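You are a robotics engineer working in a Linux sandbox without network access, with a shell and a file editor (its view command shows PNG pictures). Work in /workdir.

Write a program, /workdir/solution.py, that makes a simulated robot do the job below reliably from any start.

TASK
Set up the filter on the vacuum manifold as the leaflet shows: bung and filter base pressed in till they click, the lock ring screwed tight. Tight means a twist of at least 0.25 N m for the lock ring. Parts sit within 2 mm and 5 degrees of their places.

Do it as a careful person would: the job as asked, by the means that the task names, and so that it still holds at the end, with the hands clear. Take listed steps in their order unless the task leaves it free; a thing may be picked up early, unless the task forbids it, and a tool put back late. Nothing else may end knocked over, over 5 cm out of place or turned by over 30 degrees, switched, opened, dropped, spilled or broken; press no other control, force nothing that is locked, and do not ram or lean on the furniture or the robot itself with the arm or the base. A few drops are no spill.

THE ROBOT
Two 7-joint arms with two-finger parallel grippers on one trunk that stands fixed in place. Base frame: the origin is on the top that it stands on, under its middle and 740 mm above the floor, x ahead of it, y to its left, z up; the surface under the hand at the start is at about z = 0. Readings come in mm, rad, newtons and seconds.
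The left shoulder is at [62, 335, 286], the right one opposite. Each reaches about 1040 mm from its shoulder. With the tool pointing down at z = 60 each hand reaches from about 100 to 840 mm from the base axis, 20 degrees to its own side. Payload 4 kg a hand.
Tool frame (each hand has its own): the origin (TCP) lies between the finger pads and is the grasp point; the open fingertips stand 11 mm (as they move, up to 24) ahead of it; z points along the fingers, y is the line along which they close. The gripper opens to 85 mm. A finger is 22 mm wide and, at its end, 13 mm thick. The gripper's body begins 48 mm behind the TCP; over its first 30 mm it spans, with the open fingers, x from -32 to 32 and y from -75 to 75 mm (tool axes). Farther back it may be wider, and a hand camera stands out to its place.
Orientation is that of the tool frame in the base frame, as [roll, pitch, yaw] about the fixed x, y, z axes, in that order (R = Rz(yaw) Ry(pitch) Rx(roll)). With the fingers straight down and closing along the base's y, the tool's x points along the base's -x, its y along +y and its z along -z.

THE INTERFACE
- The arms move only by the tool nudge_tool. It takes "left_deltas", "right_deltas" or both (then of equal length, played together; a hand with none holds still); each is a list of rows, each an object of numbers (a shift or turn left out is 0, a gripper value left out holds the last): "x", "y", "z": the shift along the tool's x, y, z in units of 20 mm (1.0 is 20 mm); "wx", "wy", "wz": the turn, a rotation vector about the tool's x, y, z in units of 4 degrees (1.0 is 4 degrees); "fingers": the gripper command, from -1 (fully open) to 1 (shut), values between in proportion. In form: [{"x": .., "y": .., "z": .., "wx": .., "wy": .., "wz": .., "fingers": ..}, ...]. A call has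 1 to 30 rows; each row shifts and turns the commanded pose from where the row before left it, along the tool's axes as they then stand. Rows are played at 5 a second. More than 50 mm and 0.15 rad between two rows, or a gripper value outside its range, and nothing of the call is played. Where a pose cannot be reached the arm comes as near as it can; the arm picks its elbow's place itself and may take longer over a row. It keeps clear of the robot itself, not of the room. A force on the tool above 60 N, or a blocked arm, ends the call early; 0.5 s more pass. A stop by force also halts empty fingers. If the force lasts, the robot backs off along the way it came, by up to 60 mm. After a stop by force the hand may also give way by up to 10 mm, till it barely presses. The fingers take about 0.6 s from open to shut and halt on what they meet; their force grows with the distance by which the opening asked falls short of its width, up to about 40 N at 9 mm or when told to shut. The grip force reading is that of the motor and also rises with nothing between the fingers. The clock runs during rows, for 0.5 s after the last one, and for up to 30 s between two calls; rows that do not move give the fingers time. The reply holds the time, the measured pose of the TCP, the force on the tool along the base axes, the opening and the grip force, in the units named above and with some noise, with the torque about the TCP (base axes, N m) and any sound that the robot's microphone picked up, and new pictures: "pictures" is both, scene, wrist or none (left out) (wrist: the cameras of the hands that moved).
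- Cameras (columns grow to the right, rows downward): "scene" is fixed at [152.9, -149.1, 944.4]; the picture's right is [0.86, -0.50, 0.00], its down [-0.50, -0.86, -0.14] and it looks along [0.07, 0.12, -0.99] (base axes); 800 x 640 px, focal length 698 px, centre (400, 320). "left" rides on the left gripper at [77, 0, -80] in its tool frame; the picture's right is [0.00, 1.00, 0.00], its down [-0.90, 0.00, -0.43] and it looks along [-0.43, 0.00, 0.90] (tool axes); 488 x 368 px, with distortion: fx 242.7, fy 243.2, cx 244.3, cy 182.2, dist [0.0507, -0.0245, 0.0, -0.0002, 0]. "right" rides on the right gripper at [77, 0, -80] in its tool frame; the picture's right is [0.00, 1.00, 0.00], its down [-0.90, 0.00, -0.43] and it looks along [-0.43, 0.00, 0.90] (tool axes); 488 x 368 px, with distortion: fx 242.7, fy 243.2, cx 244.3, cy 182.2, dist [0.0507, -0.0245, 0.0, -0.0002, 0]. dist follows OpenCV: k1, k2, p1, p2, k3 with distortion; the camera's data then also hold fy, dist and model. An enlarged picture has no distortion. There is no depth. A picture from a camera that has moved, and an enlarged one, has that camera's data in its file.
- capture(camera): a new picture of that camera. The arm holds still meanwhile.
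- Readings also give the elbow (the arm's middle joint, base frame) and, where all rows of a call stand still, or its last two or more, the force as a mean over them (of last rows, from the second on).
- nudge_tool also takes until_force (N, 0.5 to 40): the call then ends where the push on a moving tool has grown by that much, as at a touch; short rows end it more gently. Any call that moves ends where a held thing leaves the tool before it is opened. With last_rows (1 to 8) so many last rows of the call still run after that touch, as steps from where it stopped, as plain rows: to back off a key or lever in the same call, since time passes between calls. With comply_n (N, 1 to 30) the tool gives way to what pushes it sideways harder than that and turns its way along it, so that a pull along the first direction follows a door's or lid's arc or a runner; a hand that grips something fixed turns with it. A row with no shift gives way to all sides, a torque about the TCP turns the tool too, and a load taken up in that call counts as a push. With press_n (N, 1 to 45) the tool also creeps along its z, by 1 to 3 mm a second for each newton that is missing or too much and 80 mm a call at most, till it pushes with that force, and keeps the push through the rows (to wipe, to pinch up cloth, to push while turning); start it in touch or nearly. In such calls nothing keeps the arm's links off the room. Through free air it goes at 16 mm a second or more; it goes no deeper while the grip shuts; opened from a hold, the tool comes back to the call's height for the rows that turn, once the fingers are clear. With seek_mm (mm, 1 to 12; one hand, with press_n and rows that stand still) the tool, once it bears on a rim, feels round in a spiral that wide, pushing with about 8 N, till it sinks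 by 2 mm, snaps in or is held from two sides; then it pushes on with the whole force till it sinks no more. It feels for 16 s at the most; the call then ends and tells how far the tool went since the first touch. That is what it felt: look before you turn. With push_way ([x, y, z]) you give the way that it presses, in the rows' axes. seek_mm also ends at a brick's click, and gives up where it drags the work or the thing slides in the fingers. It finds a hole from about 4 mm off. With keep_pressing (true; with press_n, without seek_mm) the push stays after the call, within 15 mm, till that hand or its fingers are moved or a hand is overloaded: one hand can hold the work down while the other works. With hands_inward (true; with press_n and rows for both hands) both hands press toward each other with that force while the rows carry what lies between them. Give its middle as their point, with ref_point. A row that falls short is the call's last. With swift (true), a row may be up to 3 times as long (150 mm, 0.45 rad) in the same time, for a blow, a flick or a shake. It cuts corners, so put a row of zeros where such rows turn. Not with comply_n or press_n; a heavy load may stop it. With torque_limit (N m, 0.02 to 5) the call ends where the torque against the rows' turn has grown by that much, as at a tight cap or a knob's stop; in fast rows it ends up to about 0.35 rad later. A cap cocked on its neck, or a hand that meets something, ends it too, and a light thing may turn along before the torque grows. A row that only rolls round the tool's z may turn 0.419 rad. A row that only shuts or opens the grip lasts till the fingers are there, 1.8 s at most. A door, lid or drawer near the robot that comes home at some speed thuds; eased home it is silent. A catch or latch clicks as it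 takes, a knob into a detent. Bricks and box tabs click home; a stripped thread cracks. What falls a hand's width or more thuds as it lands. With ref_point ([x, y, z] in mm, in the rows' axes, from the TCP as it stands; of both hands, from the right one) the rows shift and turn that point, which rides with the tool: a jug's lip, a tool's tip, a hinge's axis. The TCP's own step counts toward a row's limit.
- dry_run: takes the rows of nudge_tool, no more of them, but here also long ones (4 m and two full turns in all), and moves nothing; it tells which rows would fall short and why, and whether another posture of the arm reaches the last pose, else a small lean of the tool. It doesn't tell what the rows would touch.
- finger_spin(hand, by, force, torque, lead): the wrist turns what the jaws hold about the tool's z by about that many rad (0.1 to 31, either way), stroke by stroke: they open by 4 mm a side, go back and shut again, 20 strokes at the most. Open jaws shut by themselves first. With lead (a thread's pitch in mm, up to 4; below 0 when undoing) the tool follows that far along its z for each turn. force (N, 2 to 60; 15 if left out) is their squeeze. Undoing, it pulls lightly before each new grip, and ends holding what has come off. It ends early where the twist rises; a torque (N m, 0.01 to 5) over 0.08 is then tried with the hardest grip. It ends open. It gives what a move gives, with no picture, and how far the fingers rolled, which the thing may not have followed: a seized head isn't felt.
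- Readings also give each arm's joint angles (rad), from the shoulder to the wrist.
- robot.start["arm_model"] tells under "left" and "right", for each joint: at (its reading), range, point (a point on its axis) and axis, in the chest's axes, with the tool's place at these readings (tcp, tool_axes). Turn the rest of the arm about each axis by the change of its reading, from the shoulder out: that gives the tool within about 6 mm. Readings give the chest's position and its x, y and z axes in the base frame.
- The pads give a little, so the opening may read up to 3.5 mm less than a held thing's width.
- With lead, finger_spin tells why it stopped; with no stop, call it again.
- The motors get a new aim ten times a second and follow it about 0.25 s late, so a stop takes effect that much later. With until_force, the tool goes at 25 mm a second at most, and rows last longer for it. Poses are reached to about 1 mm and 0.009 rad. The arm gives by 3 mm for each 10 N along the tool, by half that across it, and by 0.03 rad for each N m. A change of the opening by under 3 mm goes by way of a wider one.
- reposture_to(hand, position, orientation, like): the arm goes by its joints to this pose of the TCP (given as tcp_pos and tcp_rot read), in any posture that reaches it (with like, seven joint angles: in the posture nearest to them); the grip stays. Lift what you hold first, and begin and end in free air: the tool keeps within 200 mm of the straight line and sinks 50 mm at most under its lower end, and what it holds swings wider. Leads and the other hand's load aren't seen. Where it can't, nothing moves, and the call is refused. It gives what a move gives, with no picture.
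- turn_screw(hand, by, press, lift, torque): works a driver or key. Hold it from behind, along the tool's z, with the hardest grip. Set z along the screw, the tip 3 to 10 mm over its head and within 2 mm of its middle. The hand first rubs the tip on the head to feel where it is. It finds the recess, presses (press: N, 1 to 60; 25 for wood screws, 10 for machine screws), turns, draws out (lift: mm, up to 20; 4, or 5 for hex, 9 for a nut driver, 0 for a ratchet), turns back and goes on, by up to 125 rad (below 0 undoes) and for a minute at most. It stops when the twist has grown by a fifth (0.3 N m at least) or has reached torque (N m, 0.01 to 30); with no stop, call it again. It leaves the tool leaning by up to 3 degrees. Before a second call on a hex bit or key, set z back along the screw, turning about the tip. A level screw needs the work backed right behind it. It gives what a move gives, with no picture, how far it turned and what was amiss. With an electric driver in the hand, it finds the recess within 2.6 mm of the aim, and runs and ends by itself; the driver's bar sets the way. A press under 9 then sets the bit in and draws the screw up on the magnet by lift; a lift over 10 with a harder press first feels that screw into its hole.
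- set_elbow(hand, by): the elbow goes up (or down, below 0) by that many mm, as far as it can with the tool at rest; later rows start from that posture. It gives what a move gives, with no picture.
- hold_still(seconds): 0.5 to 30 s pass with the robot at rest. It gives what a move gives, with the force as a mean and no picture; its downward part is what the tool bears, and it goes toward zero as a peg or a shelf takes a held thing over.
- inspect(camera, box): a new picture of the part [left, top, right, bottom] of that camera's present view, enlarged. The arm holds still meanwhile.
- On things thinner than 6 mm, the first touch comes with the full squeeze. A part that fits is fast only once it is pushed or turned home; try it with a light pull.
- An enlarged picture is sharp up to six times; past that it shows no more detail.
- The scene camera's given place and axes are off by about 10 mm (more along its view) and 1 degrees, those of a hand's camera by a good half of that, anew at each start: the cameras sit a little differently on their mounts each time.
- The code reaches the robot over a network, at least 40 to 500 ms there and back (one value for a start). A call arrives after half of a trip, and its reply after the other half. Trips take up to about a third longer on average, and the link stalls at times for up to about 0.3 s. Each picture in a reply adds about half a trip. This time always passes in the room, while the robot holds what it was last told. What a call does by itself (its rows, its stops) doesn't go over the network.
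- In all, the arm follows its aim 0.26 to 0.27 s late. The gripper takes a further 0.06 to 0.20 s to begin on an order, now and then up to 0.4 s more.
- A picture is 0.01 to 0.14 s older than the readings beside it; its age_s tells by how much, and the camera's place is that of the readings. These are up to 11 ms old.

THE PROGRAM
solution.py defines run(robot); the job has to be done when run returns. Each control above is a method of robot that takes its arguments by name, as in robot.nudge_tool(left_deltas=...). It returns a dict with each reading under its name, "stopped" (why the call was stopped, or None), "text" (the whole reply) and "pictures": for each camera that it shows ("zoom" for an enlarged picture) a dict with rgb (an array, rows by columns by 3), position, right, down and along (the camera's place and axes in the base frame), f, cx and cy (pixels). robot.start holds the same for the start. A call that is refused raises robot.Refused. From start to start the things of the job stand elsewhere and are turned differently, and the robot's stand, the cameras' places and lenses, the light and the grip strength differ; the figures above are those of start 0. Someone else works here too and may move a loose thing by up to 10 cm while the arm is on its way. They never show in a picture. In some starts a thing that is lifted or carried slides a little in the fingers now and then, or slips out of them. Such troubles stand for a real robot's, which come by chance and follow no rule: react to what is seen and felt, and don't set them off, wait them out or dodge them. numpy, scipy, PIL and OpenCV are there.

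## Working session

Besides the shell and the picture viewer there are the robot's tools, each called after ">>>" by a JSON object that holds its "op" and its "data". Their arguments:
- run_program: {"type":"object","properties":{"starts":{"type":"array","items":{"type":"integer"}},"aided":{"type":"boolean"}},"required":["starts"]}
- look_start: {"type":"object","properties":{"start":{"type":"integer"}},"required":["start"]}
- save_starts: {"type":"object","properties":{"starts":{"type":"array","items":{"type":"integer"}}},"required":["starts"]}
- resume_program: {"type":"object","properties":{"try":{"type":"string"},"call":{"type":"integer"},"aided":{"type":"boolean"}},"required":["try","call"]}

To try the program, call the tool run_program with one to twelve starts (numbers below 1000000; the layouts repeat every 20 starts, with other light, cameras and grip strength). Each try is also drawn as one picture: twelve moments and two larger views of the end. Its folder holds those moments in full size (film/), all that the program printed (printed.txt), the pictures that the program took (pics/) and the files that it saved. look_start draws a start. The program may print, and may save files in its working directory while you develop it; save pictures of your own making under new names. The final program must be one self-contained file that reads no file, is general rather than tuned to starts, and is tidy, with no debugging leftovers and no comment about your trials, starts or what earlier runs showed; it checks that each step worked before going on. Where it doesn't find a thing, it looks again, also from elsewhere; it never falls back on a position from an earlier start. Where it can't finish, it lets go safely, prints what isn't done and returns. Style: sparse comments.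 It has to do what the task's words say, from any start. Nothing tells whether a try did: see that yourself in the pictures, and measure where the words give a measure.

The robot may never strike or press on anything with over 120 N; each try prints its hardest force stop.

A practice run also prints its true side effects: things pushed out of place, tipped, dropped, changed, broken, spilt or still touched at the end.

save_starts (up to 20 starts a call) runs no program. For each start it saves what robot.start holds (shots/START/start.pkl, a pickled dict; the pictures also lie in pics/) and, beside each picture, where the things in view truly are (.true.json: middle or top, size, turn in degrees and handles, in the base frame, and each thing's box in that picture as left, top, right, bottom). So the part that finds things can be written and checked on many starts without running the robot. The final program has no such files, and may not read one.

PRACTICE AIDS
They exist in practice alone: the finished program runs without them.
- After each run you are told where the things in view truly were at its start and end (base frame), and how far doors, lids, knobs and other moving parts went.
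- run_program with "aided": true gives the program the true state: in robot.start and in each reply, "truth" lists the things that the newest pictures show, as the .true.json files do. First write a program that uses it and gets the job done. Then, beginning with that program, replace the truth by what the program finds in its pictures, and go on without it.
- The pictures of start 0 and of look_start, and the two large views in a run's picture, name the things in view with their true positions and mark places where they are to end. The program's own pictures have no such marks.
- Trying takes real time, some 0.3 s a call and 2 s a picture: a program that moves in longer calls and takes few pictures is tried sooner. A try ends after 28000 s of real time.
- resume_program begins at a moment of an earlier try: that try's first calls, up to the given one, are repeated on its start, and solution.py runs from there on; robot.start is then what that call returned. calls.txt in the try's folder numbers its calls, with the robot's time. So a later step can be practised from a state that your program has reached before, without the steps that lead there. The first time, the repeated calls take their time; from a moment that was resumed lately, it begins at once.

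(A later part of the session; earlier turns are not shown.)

```bash
cd /workdir; for r in 027_start36 028_start36; do echo == $r; cut -c1-200 runs/$r/printed.txt | tail -50; done; cat runs/019_start36/calls.txt | cut -c1-150 | tail -50
```

```text
== 027_start36
no posture right [349.9  69.9 290. ] 65
V4 0
grip -0.2941176470588236 55.9 0.1 [-0.1, -0.1, 0.5] []
grip 1 38.3 28.3 [0.3, -0.5, -0.3] []
r    up at [349.8  68.7 224.6] F [0.4, 0.0, -2.1] M [0.0, -0.04, -0.01] o 38.3 28.9 []
grip -0.2941176470588236 54.9 0.0 [0.5, -0.4, 0.3] []
grip 0.43529411764705883 24.0 0.1 [0.5, 0.5, 0.0] []
r    pressed at [349.6  69.6 235. ] F [0.01, -1.09, 7.45] M [-0.08, 0.05, 0.03] o 24.0 0.9 []
r    off at [348.6  70.3 249.3] F [0.0, 0.7, -0.4] M [0.0, 0.01, -0.03] o 24.0 0.1 []
V4 1
grip -0.2941176470588236 54.7 0.1 [-0.4, -0.2, 0.5] []
grip 1 38.4 28.8 [-0.4, 1.5, -0.5] []
r    up at [349.4  69.7 222.6] F [0.1, 0.9, -1.1] M [0.01, -0.02, 0.02] o 38.4 29.0 []
grip -0.2941176470588236 54.8 0.1 [0.6, -0.3, 0.2] []
grip 0.43529411764705883 24.0 0.1 [-0.1, -0.4, 0.1] []
r    pressed at [350.3  69.7 234.9] F [-1.15, -0.9, 7.81] M [-0.08, 0.11, 0.0] o 24.6 1.1 []
r    off at [351.9  70.1 249.3] F [0.2, -0.6, 0.1] M [-0.02, 0.03, -0.02] o 23.8 0.2 []
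V4 2
grip -0.2941176470588236 54.7 0.1 [0.2, 0.2, -0.5] []
grip 1 38.3 28.6 [0.6, -0.3, -0.2] []
r    up at [349.5  69.  223.5] F [0.9, 0.3, -2.7] M [-0.03, 0.06, -0.01] o 38.3 29.2 []
grip -0.2941176470588236 54.8 0.0 [0.0, -1.1, 0.4] []
grip 0.43529411764705883 24.0 0.1 [-0.5, -0.3, -0.2] []
r    pressed at [350.5  69.9 234.8] F [-0.83, -0.19, 7.82] M [-0.02, 0.13, -0.02] o 24.0 1.3 []
r    off at [351.8  69.7 249.3] F [0.1, -0.3, 0.1] M [-0.03, 0.02, -0.01] o 24.0 0.0 []
V4 3
grip -0.2941176470588236 54.6 0.2 [0.8, -0.9, 0.6] []
grip 1 38.3 28.7 [0.2, -0.9, 1.0] []
r    up at [350.8  70.1 222.6] F [0.9, 0.3, -2.4] M [-0.01, -0.07, 0.0] o 38.3 29.2 []
grip -0.2941176470588236 54.9 0.0 [0.1, -0.2, 0.6] []
grip 0.43529411764705883 24.3 0.1 [1.3, 0.2, -1.2] []
r    pressed at [349.8  70.4 235. ] F [-0.62, 0.09, 7.77] M [-0.07, 0.13, 0.01] o 24.3 0.7 []
r    off at [350.3  70.4 249.8] F [-0.6, 0.3, 0.4] M [0.03, 0.01, 0.02] o 24.3 0.1 []
V4 4
grip -0.2941176470588236 54.8 0.0 [0.4, 0.6, 0.2] []
grip 1 38.3 28.3 [-0.3, 0.1, 0.9] []
r    up at [350.5  69.3 223.1] F [0.1, -0.5, -2.0] M [-0.02, 0.04, 0.03] o 38.3 28.7 []
grip -0.2941176470588236 55.0 0.1 [0.2, -0.1, 0.8] []
grip 0.43529411764705883 23.9 0.1 [-0.1, 0.0, -0.7] []
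r    pressed at [350.8  70.5 234.7] F [-0.74, -1.35, 7.69] M [-0.1, 0.11, -0.01] o 23.9 0.7 []
r    off at [350.1  70.  249.1] F [-0.1, 0.2, 0.4] M [-0.04, 0.01, -0.02] o 23.9 0.0 []
V4 5
grip -0.2941176470588236 54.7 0.0 [0.3, 0.0, -1.0] []
grip 1 38.7 29.2 [0.4, -0.2, -0.1] []
r    up at [350.5  70.8 221.5] F [-0.3, -0.1, -1.3] M [-0.06, 0.04, 0.0] o 38.7 29.2 []
grip -0.2941176470588236 54.8 0.1 [-0.2, -0.2, 0.3] []
grip 0.43529411764705883 24.0 0.0 [0.6, -0.1, -0.2] []
r    pressed at [350.7  69.9 235. ] F [-0.85, -1.08, 7.86] M [-0.09, 0.12, 0.03] o 24.0 0.9 []
r    off at [350.   69.1 249.9] F [-0.6, -0.5, 0.9] M [-0.03, 0.0, 0.01] o 24.0 0.1 []
    [('r disc', [350.0, 69.0, 126.0], 0, [122.0, 130.0], -67.0), ('funnel', [350.0, 69.0, 169.0], 0, [126.0, 211.0], -70.0), ('r bung', [350.0, 70.0, 63.0], 0, [48.0, 78.0], -81.0), ('r base', [350.0,
== 028_start36
lift 10
l    up at [350.8  70.5 101.6] F [0.0, -0.4, -2.0] M [0.01, -0.02, 0.0] o 46.4 28.9 []
    [('r bung', [350.0, 70.0, 72.0], 0), ('r base', [350.0, 70.0, 99.0], 0)]
l    press at [349.4  70.3  92.8] F [1.88, 0.09, 2.71] M [0.02, 0.0, 0.0] o 46.4 28.4 []
l    press at [349.4  70.4  92.8] F [2.71, 0.18, 4.9] M [0.03, -0.03, 0.03] o 46.4 28.5 []
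l    press at [349.4  70.4  92.8] F [2.5, 1.06, 7.07] M [0.11, -0.04, 0.02] o 46.4 28.7 []
l    press at [349.4  70.4  92.8] F [3.14, 0.78, 9.2] M [0.1, 0.0, 0.01] o 46.4 28.8 []
lift 16
l    up at [350.   70.8 109.1] F [0.0, 0.3, -2.8] M [0.03, 0.04, -0.01] o 46.4 27.9 []
    [('r bung', [350.0, 70.0, 80.0], 0), ('r base', [350.0, 70.0, 107.0], 0)]
l    press at [350.4  70.7  92.7] F [0.85, 0.35, 2.4] M [0.0, -0.04, -0.01] o 46.4 28.8 []
l    press at [350.4  70.7  92.7] F [1.13, 0.62, 4.94] M [0.05, 0.02, -0.03] o 46.4 28.6 []
l    press at [350.4  70.7  92.7] F [1.33, 0.53, 4.7] M [0.03, -0.02, 0.04] o 46.4 28.6 []
l    press at [350.4  70.7  92.7] F [1.31, 0.86, 7.23] M [0.04, -0.03, -0.02] o 46.4 28.6 []
l    press at [350.3  70.8  92.7] F [2.02, -1.36, 8.63] M [0.03, 0.0, 0.02] o 46.4 28.4 []
l    press at [350.3  70.8  92.7] F [2.29, -1.34, 8.85] M [0.06, 0.01, 0.0] o 46.4 28.4 []
l    press at [350.2  70.8  92.7] F [2.51, 1.18, 11.37] M [0.05, 0.03, 0.01] o 46.4 28.5 []
lift 24
l    up at [350.7  70.3 116.4] F [-0.1, 0.0, -3.1] M [-0.03, 0.01, 0.0] o 46.4 28.6 []
    [('r bung', [350.0, 70.0, 87.0], 0), ('r base', [350.0, 70.0, 114.0], 0)]
l    press at [350.2  71.4  92.8] F [-0.47, -0.24, 2.89] M [-0.03, 0.01, -0.01] o 46.4 28.5 []
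l    press at [350.2  71.4  92.8] F [-0.06, 0.2, 4.91] M [0.0, 0.0, -0.01] o 46.4 27.9 []
l    press at [350.2  71.4  92.8] F [-0.22, 0.28, 5.09] M [0.0, -0.02, 0.02] o 46.4 28.2 []
l    press at [350.2  71.4  92.8] F [0.37, 0.53, 7.19] M [0.04, 0.02, 0.01] o 46.4 28.6 []
l    press at [350.2  71.4  92.8] F [0.58, 0.84, 9.65] M [0.02, 0.02, 0.06] o 46.4 28.4 []
lift 34
l    up at [350.3  70.8 126.6] F [-0.3, -0.3, -1.4] M [-0.01, -0.01, -0.02] o 46.4 28.1 []
    [('r bung', [350.0, 70.0, 97.0], 0), ('r base', [350.0, 70.0, 124.0], 0)]
l    press at [350.1  71.4  93.9] F [-0.43, -2.73, 1.14] M [-0.06, 0.01, -0.03] o 46.4 28.0 []
l    press at [350.2  71.5  92.8] F [0.79, -2.39, 2.48] M [-0.03, 0.0, 0.02] o 46.4 28.2 []
l    press at [350.2  71.5  92.8] F [0.41, 0.18, 5.2] M [0.04, -0.03, -0.01] o 46.4 28.7 []
l    press at [350.2  71.5  92.8] F [0.74, 0.05, 4.87] M [0.04, 0.03, 0.01] o 46.4 28.6 []
l    press at [350.2  71.5  92.8] F [1.18, 0.33, 6.99] M [0.04, -0.04, 0.01] o 46.4 28.3 []
l    press at [350.2  71.5  92.8] F [0.96, 0.73, 9.18] M [0.07, -0.02, 0.01] o 46.4 28.7 []
11 25.7 s nudge_tool
12 27.1 s nudge_tool
13 28.5 s nudge_tool
14 29.7 s nudge_tool
15 31.1 s nudge_tool
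16 32.5 s nudge_tool
17 33.5 s nudge_tool
18 34.9 s nudge_tool
19 36.6 s nudge_tool
20 38.2 s nudge_tool
21 40.0 s nudge_tool
22 41.3 s nudge_tool
23 43.1 s nudge_tool
24 45.2 s nudge_tool
25 46.9 s nudge_tool
26 48.5 s nudge_tool
27 51.0 s nudge_tool
28 52.2 s nudge_tool
29 53.3 s nudge_tool
30 53.6 s capture
31 55.1 s nudge_tool
32 56.7 s nudge_tool
33 58.3 s nudge_tool
34 59.8 s nudge_tool
35 61.4 s nudge_tool
36 63.0 s nudge_tool
37 64.6 s nudge_tool
38 66.1 s nudge_tool
39 67.7 s nudge_tool
40 69.2 s nudge_tool
41 70.8 s nudge_tool
42 72.8 s nudge_tool
43 73.0 s capture
44 74.5 s nudge_tool
45 77.1 s nudge_tool
46 78.3 s nudge_tool
47 79.6 s nudge_tool
48 81.2 s nudge_tool
49 82.7 s nudge_tool
50 84.3 s nudge_tool
51 85.9 s nudge_tool
52 87.5 s nudge_tool
53 89.1 s nudge_tool
54 90.6 s nudge_tool
55 92.2 s nudge_tool
56 93.8 s nudge_tool
57 95.3 s nudge_tool
58 96.9 s nudge_tool
59 98.5 s nudge_tool
60 98.9 s capture
```

```bash
cd /workdir; for r in 019_start36 022_start36 023_start36 024_start36 025_start36; do echo == $r; head -3 runs/$r/calls.txt; grep -c . runs/$r/printed.txt; cut -c1-170 runs/$r/printed.txt | head -70; done
```

```text
== 019_start36
1 3.9 s reposture_to
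2 9.3 s reposture_to
3 11.1 s nudge_tool
29
r start at [350.   70.1 127.8] F [0.4, 0.3, -0.9] M [0.03, -0.01, 0.0] o 46.9 28.7 []
grip -0.41176470588235303 60.6 0.0 [0.7, 0.7, 0.5] []
    [('r disc', [312.0, -151.0, 42.0], 0, [38.0, 46.0], -64.0), ('funnel', [344.0, 217.0, 43.0], 0, [0.0, 85.0], -66.0), ('r bung', [350.0, 70.0, 63.0], 0, [48.0, 78.0], 
grip 0.3647058823529412 26.8 0.0 [0.5, 0.4, -0.1] []
r press at [349.8  69.7 153.5] F [0.31, -0.24, -0.1] M [0.01, -0.03, -0.02] o 26.8 0.0 []
r press at [349.6  69.8 152.4] F [0.12, 0.06, -0.05] M [0.03, 0.01, 0.0] o 26.8 0.0 []
r press at [349.6  69.8 152.4] F [-0.23, 0.09, -0.1] M [-0.04, 0.01, 0.02] o 26.8 0.0 []
r press at [349.7  68.9 152.3] F [-0.12, -0.16, -0.11] M [0.01, 0.02, -0.01] o 26.8 0.0 []
r press at [349.5  68.9 151.1] F [0.11, 0.05, -0.07] M [-0.01, 0.07, -0.02] o 26.8 0.0 []
r press at [349.6  69.  151.2] F [0.06, -0.1, 0.1] M [-0.03, -0.01, 0.01] o 26.8 0.0 []
r press at [349.6  69.1 150.8] F [0.0, 0.03, 1.96] M [-0.01, 0.0, -0.02] o 26.8 0.7 []
r press at [349.6  69.1 150.8] F [0.14, -0.09, 2.72] M [-0.01, 0.0, 0.0] o 26.8 0.0 []
r press at [349.8  69.  149.8] F [0.09, -0.12, 3.48] M [-0.01, 0.02, 0.02] o 26.8 0.1 ['heard: snap']
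    [('r disc', [312.0, -151.0, 42.0], 0, [38.0, 46.0], -64.0), ('funnel', [344.0, 217.0, 43.0], 0, [0.0, 85.0], -66.0), ('r bung', [350.0, 70.0, 63.0], 0, [48.0, 78.0], 
r clear at [350.1  69.2 164.8] F [-0.3, -0.3, -0.7] M [-0.02, -0.02, 0.0] o 26.8 0.0 []
grip 1 0.0 23.4 [0.1, 0.5, -0.6] []
r 0 at [313.3  69.7 138.4] F [-0.11, -0.08, -0.1] M [0.01, -0.01, -0.01] o 0.0 23.1 []
r 1 at [314.3  69.6 138.5] F [-0.11, -0.08, -0.21] M [-0.02, 0.02, 0.01] o 0.0 23.6 []
r 2 at [314.3  69.6 138.5] F [-0.3, 0.04, 0.15] M [-0.01, -0.01, -0.01] o 0.0 23.7 []
r 3 at [314.3  69.6 138.5] F [0.21, 0.05, -0.13] M [-0.03, 0.02, 0.04] o 0.0 23.0 []
r 4 at [314.3  69.6 138.5] F [-0.22, 0.06, 0.03] M [-0.03, -0.04, 0.0] o 0.0 24.0 []
r 5 at [314.4  69.6 138.5] F [-0.49, -0.1, -0.19] M [-0.01, -0.04, 0.01] o 0.0 23.8 []
r 6 at [314.3  69.6 138.5] F [0.1, 0.18, -0.03] M [-0.01, 0.0, 0.01] o 0.0 23.6 []
r 7 at [314.3  69.6 138.5] F [-0.1, 0.2, 0.28] M [-0.01, -0.04, 0.02] o 0.0 23.8 []
r 8 at [315.3  69.6 138.2] F [-0.18, -0.05, 0.0] M [-0.03, -0.03, 0.01] o 0.0 23.5 []
r 9 at [315.3  69.6 138.3] F [0.01, 0.1, -0.09] M [0.0, 0.02, -0.03] o 0.0 23.7 []
r 10 at [315.8  69.6 138.4] F [-1.15, -0.28, 0.37] M [-0.01, 0.01, -0.01] o 0.0 23.6 []
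r 11 at [315.6  69.4 138.2] F [-0.16, -0.05, 0.08] M [-0.01, -0.01, 0.01] o 0.0 23.7 ['heard: pop']
    [('r disc', [312.0, -151.0, 42.0], 0, [38.0, 46.0], -64.0), ('funnel', [344.0, 217.0, 43.0], 0, [0.0, 85.0], -66.0), ('r bung', [350.0, 70.0, 63.0], 0, [48.0, 78.0], 
== 022_start36
1 3.9 s reposture_to
2 9.3 s reposture_to
3 11.1 s nudge_tool
26
r start at [348.7  72.2 290.6] F [0.4, 0.1, -0.5] M [0.0, 0.0, -0.01] o 70.7 0.0 ['taken']
repo right [400. -20. 280.] dt 8.3 err [-0.2  0.3  0.1] q [ 0.74  0.38  0.    1.46 -0.    1.29  1.62] dq [-0.02  0.   -0.04 -0.    0.01  0.   -0.02] []
r at ring at [354.3  64.3 140.9] F [0.7, 0.9, -0.6] M [0.0, 0.0, -0.03] o 75.5 0.2 []
[0.202, 0.993, -0.298, 1.541, -0.812, 1.285, 2.438]
    [('r disc', [350.0, 70.0, 126.0], 0, [122.0, 130.0], -65.0), ('funnel', [350.0, 70.0, 169.0], 0, [126.0, 211.0], -67.0), ('r base', [350.0, 70.0, 90.0], 0, [54.0, 126
grip -0.2705882352941176 57.4 11.3 [1.5, 0.2, 2.3] ['heard: pop']
r grip at [354.8  64.2 141.4] F [0.91, 0.08, 1.26] M [-0.04, -0.06, 0.0] o 57.4 11.3 ['heard: pop']
r 120 at [353.7  62.5 141.2] F [-0.6, 0.3, 3.3] M [0.0, 0.05, 0.02] o 57.4 11.3 []
r 105 at [352.3  62.3 141. ] F [-0.2, -0.5, 1.0] M [0.06, 0.06, -0.01] o 57.4 11.1 []
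r 90 at [350.3  61.4 141. ] F [-0.4, 0.6, 2.9] M [0.07, 0.04, -0.01] o 57.4 11.2 []
grip -0.6000000000000001 67.9 0.0 [-0.2, 0.1, 1.8] []
    [('r disc', [350.0, 69.0, 126.0], 0, [122.0, 130.0], -79.0), ('funnel', [350.0, 69.0, 169.0], 0, [126.0, 211.0], -82.0), ('r base', [351.0, 69.0, 90.0], 0, [54.0, 126
grip -0.2705882352941176 57.6 10.9 [1.3, 0.4, 2.7] []
r grip at [355.4  63.8 141.1] F [0.6, 0.25, 0.97] M [0.11, 0.02, -0.05] o 57.6 10.9 []
r 120 at [354.1  62.  140.8] F [-0.8, 0.5, 4.3] M [0.01, 0.06, 0.0] o 57.6 11.0 []
r 105 at [352.   61.4 140.7] F [0.9, 0.5, 2.3] M [0.13, 0.01, -0.01] o 57.6 11.3 []
r 90 at [350.1  61.6 140.6] F [0.4, 0.6, 0.1] M [0.04, 0.01, 0.0] o 57.6 11.4 []
grip -0.6000000000000001 68.1 0.1 [0.4, 0.2, -0.4] []
    [('r disc', [350.0, 69.0, 126.0], 0, [122.0, 130.0], -81.0), ('funnel', [350.0, 69.0, 169.0], 0, [126.0, 211.0], -83.0), ('r base', [350.0, 69.0, 90.0], 0, [54.0, 126
grip -0.2705882352941176 57.8 10.8 [0.3, 0.5, -0.2] []
r grip at [356.6  62.9 140.6] F [0.18, 0.17, 0.14] M [0.0, -0.01, -0.03] o 57.8 10.8 []
r 120 at [354.8  61.3 140.6] F [0.3, 0.1, -0.2] M [-0.01, -0.02, 0.03] o 57.8 11.4 []
r 105 at [352.6  61.1 140.5] F [0.8, -1.0, 0.1] M [0.01, 0.03, -0.02] o 57.8 11.0 []
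r 90 at [350.5  60.3 140.5] F [0.0, -1.0, 0.4] M [0.03, -0.04, 0.01] o 57.8 11.5 []
grip -0.6000000000000001 68.0 0.1 [0.1, 0.9, -0.5] []
    [('r disc', [350.0, 69.0, 126.0], 0, [122.0, 130.0], -105.0), ('funnel', [350.0, 69.0, 169.0], 0, [126.0, 211.0], -107.0), ('r base', [351.0, 69.0, 90.0], 0, [54.0, 1
== 023_start36
1 3.9 s reposture_to
2 9.3 s reposture_to
3 11.1 s nudge_tool
11
r start at [350.2  70.2 164.5] F [0.4, 0.3, 0.0] M [0.03, -0.01, 0.0] o 26.9 0.0 ['taken']
repo right [349.9  69.9 240. ] dt 2.8 err [0.2 0.1 0.5] q [ 0.94  0.49  0.    1.43 -0.    1.22  0.63] dq [-0.02 -0.   -0.03  0.    0.01 -0.01 -0.01] []
r setf at [350.5  70.2 149.9] F [-1.19, 0.15, 2.24] M [-0.01, 0.09, 0.02] o 27.0 0.7 []
r setf at [350.3  70.3 149.9] F [0.16, -0.45, 4.29] M [-0.08, 0.06, -0.04] o 27.0 0.4 []
r setf at [350.3  70.3 149.9] F [0.1, -0.45, 4.41] M [-0.02, 0.04, 0.0] o 27.0 0.5 []
r setf at [350.3  70.1 150. ] F [0.07, 0.18, 5.68] M [-0.04, 0.01, -0.01] o 27.0 0.8 []
r setf at [350.3  70.1 149.9] F [-0.27, 0.04, 7.07] M [-0.05, 0.08, 0.0] o 27.0 0.5 []
r setf at [350.3  70.2 149.9] F [-0.58, -0.72, 9.05] M [-0.07, 0.09, 0.0] o 27.0 0.4 []
r setf at [350.3  70.2 149.9] F [-0.72, -0.27, 10.99] M [-0.07, 0.11, -0.02] o 27.0 0.8 []
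r setf at [350.3  70.2 149.9] F [-0.94, -1.25, 12.69] M [-0.15, 0.1, -0.03] o 27.0 1.0 []
r setf at [350.1  70.1 149.8] F [-0.08, -0.03, 13.7] M [-0.07, 0.15, -0.01] o 27.0 0.8 ['heard: pop']
== 024_start36
1 3.9 s reposture_to
2 9.3 s reposture_to
3 11.1 s nudge_tool
123
repo right [400. -20. 280.] dt 8.3 err [ 0.1 -0.3 -0.1] q [ 0.74  0.38  0.    1.46 -0.    1.29  1.62] dq [-0.02  0.   -0.03 -0.    0.01  0.   -0.01] []
r free at [393.4  27.4 280.2] F [0.7, -0.4, 0.9] M [0.0, 0.01, -0.02] o 75.4 0.1 []
r drift at [392.1  28.  280. ] F [0.8, 0.6, -0.2] M [-0.02, -0.02, -0.03] o 75.4 0.2 []
    [-0.23  0.53  0.  ] [-0.11 -0.17 -0.09]
r drift at [392.6  27.1 279.5] F [0.5, 0.2, 0.1] M [0.01, 0.03, 0.01] o 75.4 0.0 []
    [ 0.27 -0.37 -0.5 ] [-0.19 -0.25  0.25]
r drift at [392.7  26.2 279.3] F [-0.3, 0.3, 0.4] M [-0.01, 0.01, 0.0] o 75.4 0.1 []
    [ 0.37 -1.27 -0.7 ] [-0.17 -0.11 -0.04]
repo left [350. 220. 300.] dt 5.6 err [ 0.1 -0.5 -0.1] q [ 1.74 -0.01  1.41  1.89  0.01  1.26  1.06] dq [-0.2   0.02 -0.19 -0.01 -0.01  0.    0.01] []
l at base at [348.3  78.4  94.9] F [0.9, -0.5, -0.9] M [0.01, -0.03, 0.01] o 70.7 0.1 []
[2.077, -1.752, 2.149, 2.463, 0.468, -0.108, 1.651]
grip 1 46.9 28.7 [-0.2, -0.4, 0.2] ['heard: pop']
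l grip at [348.5  78.7  94.8] F [0.17, 0.14, 0.06] M [-0.01, -0.01, -0.03] o 46.9 28.7 ['heard: pop']
    [('r disc', [350.0, 70.0, 126.0], 0, [122.0, 130.0], -65.0), ('funnel', [350.0, 70.0, 169.0], 0, [126.0, 211.0], -68.0), ('r bung', [350.0, 70.0, 63.0], 0, [48.0, 78.
repo right [400. -20. 280.] dt 3.8 err [-0.4  0.5  0.2] q [ 0.74  0.38  0.    1.46 -0.    1.29  1.62] dq [-0.01  0.   -0.02 -0.    0.01  0.   -0.01] []
r at ring at [355.4  63.9 140.7] F [0.2, -0.3, -0.2] M [-0.01, 0.01, -0.01] o 75.4 0.1 []
    [('r disc', [350.0, 70.0, 126.0], 0, [122.0, 130.0], -65.0), ('funnel', [350.0, 70.0, 169.0], 0, [126.0, 211.0], -68.0), ('r bung', [350.0, 70.0, 63.0], 0, [48.0, 78.
grip -0.17647058823529416 57.8 28.3 [0.1, -0.1, 0.2] []
r 0 at [349.6  60.8 140.5] F [1.1, 0.3, 1.0] M [0.06, -0.01, 0.07] o 57.8 28.3 []
     L [0.6, -1.6, 0.1] [-0.08, -0.04, -0.08]
grip -0.5529411764705883 66.4 0.1 [0.2, 0.1, -0.7] []
grip -0.17647058823529416 57.4 28.3 [-1.4, -2.0, 1.5] []
r 1 at [349.9  62.  140.2] F [-0.8, -1.4, 0.1] M [0.01, 0.01, -0.02] o 57.4 28.4 []
     L [1.5, 1.7, -0.4] [-0.05, 0.01, 0.0]
grip -0.5529411764705883 66.3 0.0 [0.2, 0.6, -0.6] []
grip -0.17647058823529416 57.5 28.2 [0.8, 0.5, 0.4] []
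r 2 at [349.5  61.6 140.1] F [0.2, -0.1, 0.1] M [-0.04, 0.05, -0.01] o 57.5 27.9 []
     L [0.5, 0.4, 0.7] [0.0, -0.05, 0.01]
grip -0.5529411764705883 66.4 0.0 [-1.3, 0.0, 1.1] []
grip -0.17647058823529416 57.7 28.3 [-0.8, -1.6, 0.9] []
r 3 at [349.6  61.6 138.9] F [0.8, 0.8, -0.1] M [0.01, 0.03, 0.01] o 57.7 28.2 []
     L [-0.2, 1.5, -0.5] [0.03, -0.02, 0.01]
grip -0.5529411764705883 66.0 0.0 [0.1, 1.1, 0.4] []
    [('r disc', [349.0, 69.0, 126.0], 0, [122.0, 130.0], -65.0), ('funnel', [349.0, 69.0, 169.0], 0, [126.0, 211.0], -68.0), ('r bung', [350.0, 70.0, 63.0], 0, [48.0, 78.
grip -0.17647058823529416 57.8 28.2 [-0.1, -0.2, 2.4] []
r 4 at [349.9  61.9 139.4] F [-0.5, -1.5, 0.5] M [0.0, 0.03, 0.0] o 57.8 28.2 []
     L [0.2, 2.0, -0.5] [-0.01, 0.0, 0.01]
grip -0.5529411764705883 66.4 0.0 [0.1, 0.5, 0.2] []
grip -0.17647058823529416 57.5 27.8 [0.6, 1.4, 0.5] []
r 5 at [350.   60.4 138.5] F [0.3, 2.1, 0.0] M [0.1, 0.09, 0.02] o 57.5 28.0 []
     L [2.2, -0.9, 0.4] [0.03, -0.08, 0.0]
grip -0.5529411764705883 66.5 0.0 [0.4, 0.5, -0.9] []
grip -0.17647058823529416 57.4 27.8 [0.1, 0.7, -0.4] []
r 6 at [349.8  62.4 137.6] F [-0.3, 0.1, 0.0] M [-0.05, -0.01, -0.01] o 57.4 28.3 []
     L [1.4, 0.1, 0.1] [0.03, 0.01, -0.06]
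grip -0.5529411764705883 66.7 0.1 [0.4, 0.8, -0.7] []
grip -0.17647058823529416 57.9 28.3 [-0.2, -2.2, 0.4] []
r 7 at [349.7  61.6 138.6] F [-3.0, -0.5, 0.2] M [0.09, 0.09, 0.07] o 57.9 28.0 []
     L [1.3, 0.8, 1.5] [-0.18, -0.04, 0.02]
grip -0.5529411764705883 66.5 0.0 [0.3, -0.7, 0.1] []
    [('r disc', [349.0, 69.0, 126.0], 0, [122.0, 130.0], -65.0), ('funnel', [349.0, 69.0, 169.0], 0, [126.0, 211.0], -68.0), ('r bung', [350.0, 70.0, 63.0], 0, [48.0, 78.
grip -0.17647058823529416 57.6 28.2 [0.6, 0.7, 2.2] []
r 8 at [349.3  61.3 137.9] F [0.8, 0.3, 0.6] M [0.05, 0.04, -0.03] o 57.6 28.2 []
     L [-0.8, 1.2, 0.6] [0.01, -0.1, 0.03]
grip -0.5529411764705883 66.5 0.2 [0.3, -0.3, -0.9] []
grip -0.17647058823529416 57.7 28.2 [-0.4, 0.6, 0.3] []
r 9 at [350.1  61.8 137.6] F [-2.8, -0.1, 0.4] M [0.01, 0.0, 0.03] o 57.7 27.8 []
     L [2.8, 0.3, 0.6] [-0.03, 0.02, 0.04]
grip -0.5529411764705883 66.2 0.1 [0.2, 0.0, -0.3] []
grip -0.17647058823529416 57.4 28.4 [2.7, 0.5, 0.9] []
r 10 at [349.4  61.1 135.9] F [1.2, -1.7, 0.0] M [-0.04, -0.11, -0.03] o 57.4 28.3 []
     L [-0.3, 0.4, 0.2] [-0.03, -0.01, 0.02]
grip -0.5529411764705883 66.2 0.1 [0.4, 0.7, -0.2] []
grip -0.17647058823529416 57.9 28.3 [-1.2, -0.1, 0.1] []
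r 11 at [350.1  61.4 136.4] F [-2.2, -0.1, 0.5] M [-0.02, 0.04, 0.05] o 57.9 28.3 []
     L [2.7, 0.5, 0.5] [0.02, 0.0, 0.0]
grip -0.5529411764705883 66.3 0.2 [-0.3, 0.1, -0.5] []
    [('r disc', [349.0, 69.0, 126.0], 0, [122.0, 130.0], -65.0), ('funnel', [349.0, 69.0, 169.0], 0, [126.0, 211.0], -68.0), ('r bung', [350.0, 70.0, 63.0], 0, [48.0, 78.
grip -0.17647058823529416 57.3 28.3 [2.2, 0.6, 3.5] []
r 12 at [349.2  61.9 136.2] F [2.0, -0.7, -0.7] M [0.04, -0.09, 0.0] o 57.3 28.4 []
== 025_start36
1 3.9 s reposture_to
2 9.3 s reposture_to
3 11.1 s nudge_tool
164
repo right [400. -20. 280.] dt 8.4 err [ 0.  -0.2  0.1] q [ 0.74  0.38  0.    1.46 -0.    1.29  1.62] dq [-0.02  0.   -0.03 -0.    0.01  0.   -0.01] []
repo left [350. 220. 300.] dt 6.1 err [-0.1  0.1 -0.3] q [ 1.74 -0.01  1.41  1.89  0.01  1.26  0.89] dq [-0.27  0.01 -0.27 -0.01 -0.01  0.    0.01] []
l [312.28 173.27 230.  ] at [325.1 187.8 252. ] F [-0.6, -0.5, 0.3] M [0.01, 0.01, 0.01] o 70.3 0.1 ['left hand out of reach, approached as far as the arm can: row 9 (row
l [322.54 145.08 110.  ] at [325.3 188.4 251.6] F [0.1, 0.2, 0.4] M [-0.01, 0.0, 0.01] o 70.3 0.0 ['left hand out of reach, approached as far as the arm can: row 1 (row 1
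l [349.9  69.9  93. ] at [333.8 168.5 234.6] F [-0.1, -0.5, 0.0] M [0.04, 0.01, 0.03] o 70.3 0.1 ['left hand out of reach, approached as far as the arm can: row 4 (row 4:
l at base at [333.8 168.5 234.6] F [-0.1, -0.5, 0.0] M [0.04, 0.01, 0.03] o 70.3 0.1 ['left hand out of reach, approached as far as the arm can: row 4 (row 4: joint 4, 6 
[2.796, -1.826, -0.014, 2.529, 1.108, 2.049, -0.822] [442.2, 465.8, 177.9]
grip 1 0.1 20.8 [-0.7, -0.1, -0.7] []
l grip at [333.7 168.6 234.5] F [-0.03, 0.11, 0.04] M [0.01, 0.02, 0.01] o 0.1 20.8 []
r at ring at [349.6  69.3 144.8] F [0.0, -0.2, -0.6] M [-0.04, 0.01, -0.01] o 75.6 0.0 []
grip -0.19999999999999996 56.9 22.2 [1.2, -0.6, 0.5] ['heard: pop']
r 0 at [350.1  69.3 144.7] F [-0.2, -0.1, -0.7] M [-0.03, 0.06, 0.03] o 56.9 22.7 []
     L [0.1, -0.6, 0.9] [0.03, -0.01, -0.01]
grip -0.5294117647058822 65.5 0.0 [0.0, -0.7, 0.2] []
   err [ 0.1  -0.5   0.07] [-0.09 -0.08  0.18]
grip -0.19999999999999996 57.3 22.2 [0.1, 0.4, 0.0] []
r 1 at [349.2  70.2 144.7] F [1.7, 0.8, 0.2] M [0.03, -0.07, 0.02] o 57.3 22.1 []
     L [0.3, 0.0, 0.8] [0.02, 0.01, 0.0]
grip -0.5294117647058822 65.1 0.1 [0.7, 0.6, -0.3] []
   err [-0.6   0.3   0.64] [ 0.08 -0.09  0.07]
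grip -0.19999999999999996 56.6 17.2 [-0.1, -0.3, 0.2] []
r 2 at [350.6  69.7 144.5] F [1.8, 0.4, 3.6] M [-0.02, -0.14, -0.01] o 56.6 17.0 []
     L [0.4, 0.2, -0.5] [-0.01, -0.01, 0.0]
grip -0.5294117647058822 64.7 0.0 [0.4, 0.9, -0.9] []
   err [-0.3  -0.1  -0.59] [ 0.3  -0.21 -0.2 ]
grip -0.19999999999999996 56.7 17.0 [0.2, -0.1, 0.5] []
r 3 at [349.3  70.4 145.9] F [0.7, 0.9, -0.2] M [-0.02, 0.02, 0.02] o 56.7 16.8 []
     L [-0.5, 0.8, 0.1] [-0.02, 0.01, 0.01]
grip -0.5294117647058822 64.9 0.1 [-0.1, 0.0, -0.8] []
   err [-0.5   0.5   2.08] [ 0.07 -0.19  0.09]
grip -0.19999999999999996 57.3 22.4 [0.4, -0.4, 0.3] []
r 4 at [350.5  69.4 144.1] F [-0.2, -0.2, 0.1] M [-0.01, 0.07, -0.01] o 57.3 22.7 []
     L [0.5, -0.2, -0.2] [0.01, 0.01, -0.02]
grip -0.5294117647058822 65.3 0.0 [0.4, 0.4, 0.6] []
   err [ 0.4  -0.4   0.95] [-0.08  0.05  0.11]
grip -0.19999999999999996 57.2 22.5 [-1.3, 0.0, 1.2] []
r 5 at [350.5  69.4 143.3] F [0.4, 1.0, 0.1] M [0.04, 0.02, -0.02] o 57.2 22.3 []
     L [0.4, 0.1, -0.2] [-0.02, -0.01, -0.04]
grip -0.5294117647058822 65.6 0.1 [0.7, -0.2, -0.3] []
   err [ 0.6  -0.5   0.52] [-0.    0.26 -0.05]
grip -0.19999999999999996 56.8 22.0 [-0.3, 0.5, 0.5] []
r 6 at [349.6  69.6 142.9] F [-0.3, -1.2, 0.7] M [-0.05, 0.0, -0.02] o 56.8 21.9 []
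     L [0.0, -0.8, -0.1] [-0.02, 0.0, 0.04]
grip -0.5294117647058822 64.8 0.1 [0.5, -0.3, 0.2] []
   err [-0.4  -0.2   0.49] [-0.08  0.05 -0.  ]
grip -0.19999999999999996 56.5 17.2 [0.0, 0.0, -0.8] []
r 7 at [349.9  70.3 142.4] F [0.5, 0.2, -0.2] M [-0.04, -0.08, 0.0] o 56.5 17.5 []
     L [0.5, 0.4, -0.3] [0.0, 0.01, -0.01]
grip -0.5294117647058822 64.7 0.2 [0.1, -0.1, 0.9] []
    [('r disc', [350.0, 70.0, 127.0], 0, [123.0, 131.0], -1.0), ('funnel', [350.0, 70.0, 170.0], 0, [127.0, 212.0], -3.0), ('r base', [350.0, 70.0, 91.0], 0, [55.0, 127.0
   err [-0.2   0.8   0.26] [ 0.3  -0.16  0.19]
grip -0.19999999999999996 56.8 20.0 [0.7, -0.1, 0.3] []
r 8 at [349.8  69.5 142.9] F [0.6, 0.2, -0.4] M [-0.02, 0.0, 0.03] o 56.8 19.7 []
     L [-0.4, -0.3, 1.0] [-0.02, 0.0, 0.03]
grip -0.5294117647058822 65.2 0.0 [-0.1, -0.7, 0.2] []
   err [-0.1  -0.4   1.23] [-0.2   0.01 -0.05]
grip -0.19999999999999996 56.9 22.5 [-0.7, -0.5, -0.6] []
r 9 at [350.2  70.9 142.5] F [0.1, -0.3, 1.0] M [-0.01, 0.04, -0.03] o 56.9 22.5 []
     L [-0.1, 0.4, 0.6] [-0.01, -0.01, 0.02]
grip -0.5294117647058822 65.6 0.1 [0.2, -0.8, -0.7] []
   err [0.2 0.9 1. ] [-0.32 -0.06  0.01]
grip -0.19999999999999996 57.3 22.4 [0.5, -0.2, 0.3] []
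r 10 at [349.5  69.1 140.9] F [0.3, -1.6, 0.4] M [-0.04, 0.07, 0.01] o 57.3 22.6 []
     L [-0.6, 0.6, 1.0] [0.01, -0.01, 0.0]
grip -0.5294117647058822 65.5 0.1 [0.4, 0.2, 1.0] []
   err [ 0.3  -0.7  -0.23] [ 0.02 -0.14 -0.09]
grip -0.19999999999999996 56.8 22.2 [0.6, -0.7, 0.1] []
r 11 at [349.2  69.8 141.1] F [0.2, 0.2, -0.5] M [0.04, -0.06, 0.01] o 56.8 17.2 []
     L [0.1, -0.6, -0.3] [-0.01, -0.02, 0.0]
grip -0.5294117647058822 65.2 0.1 [-0.4, -0.1, 1.4] []
```

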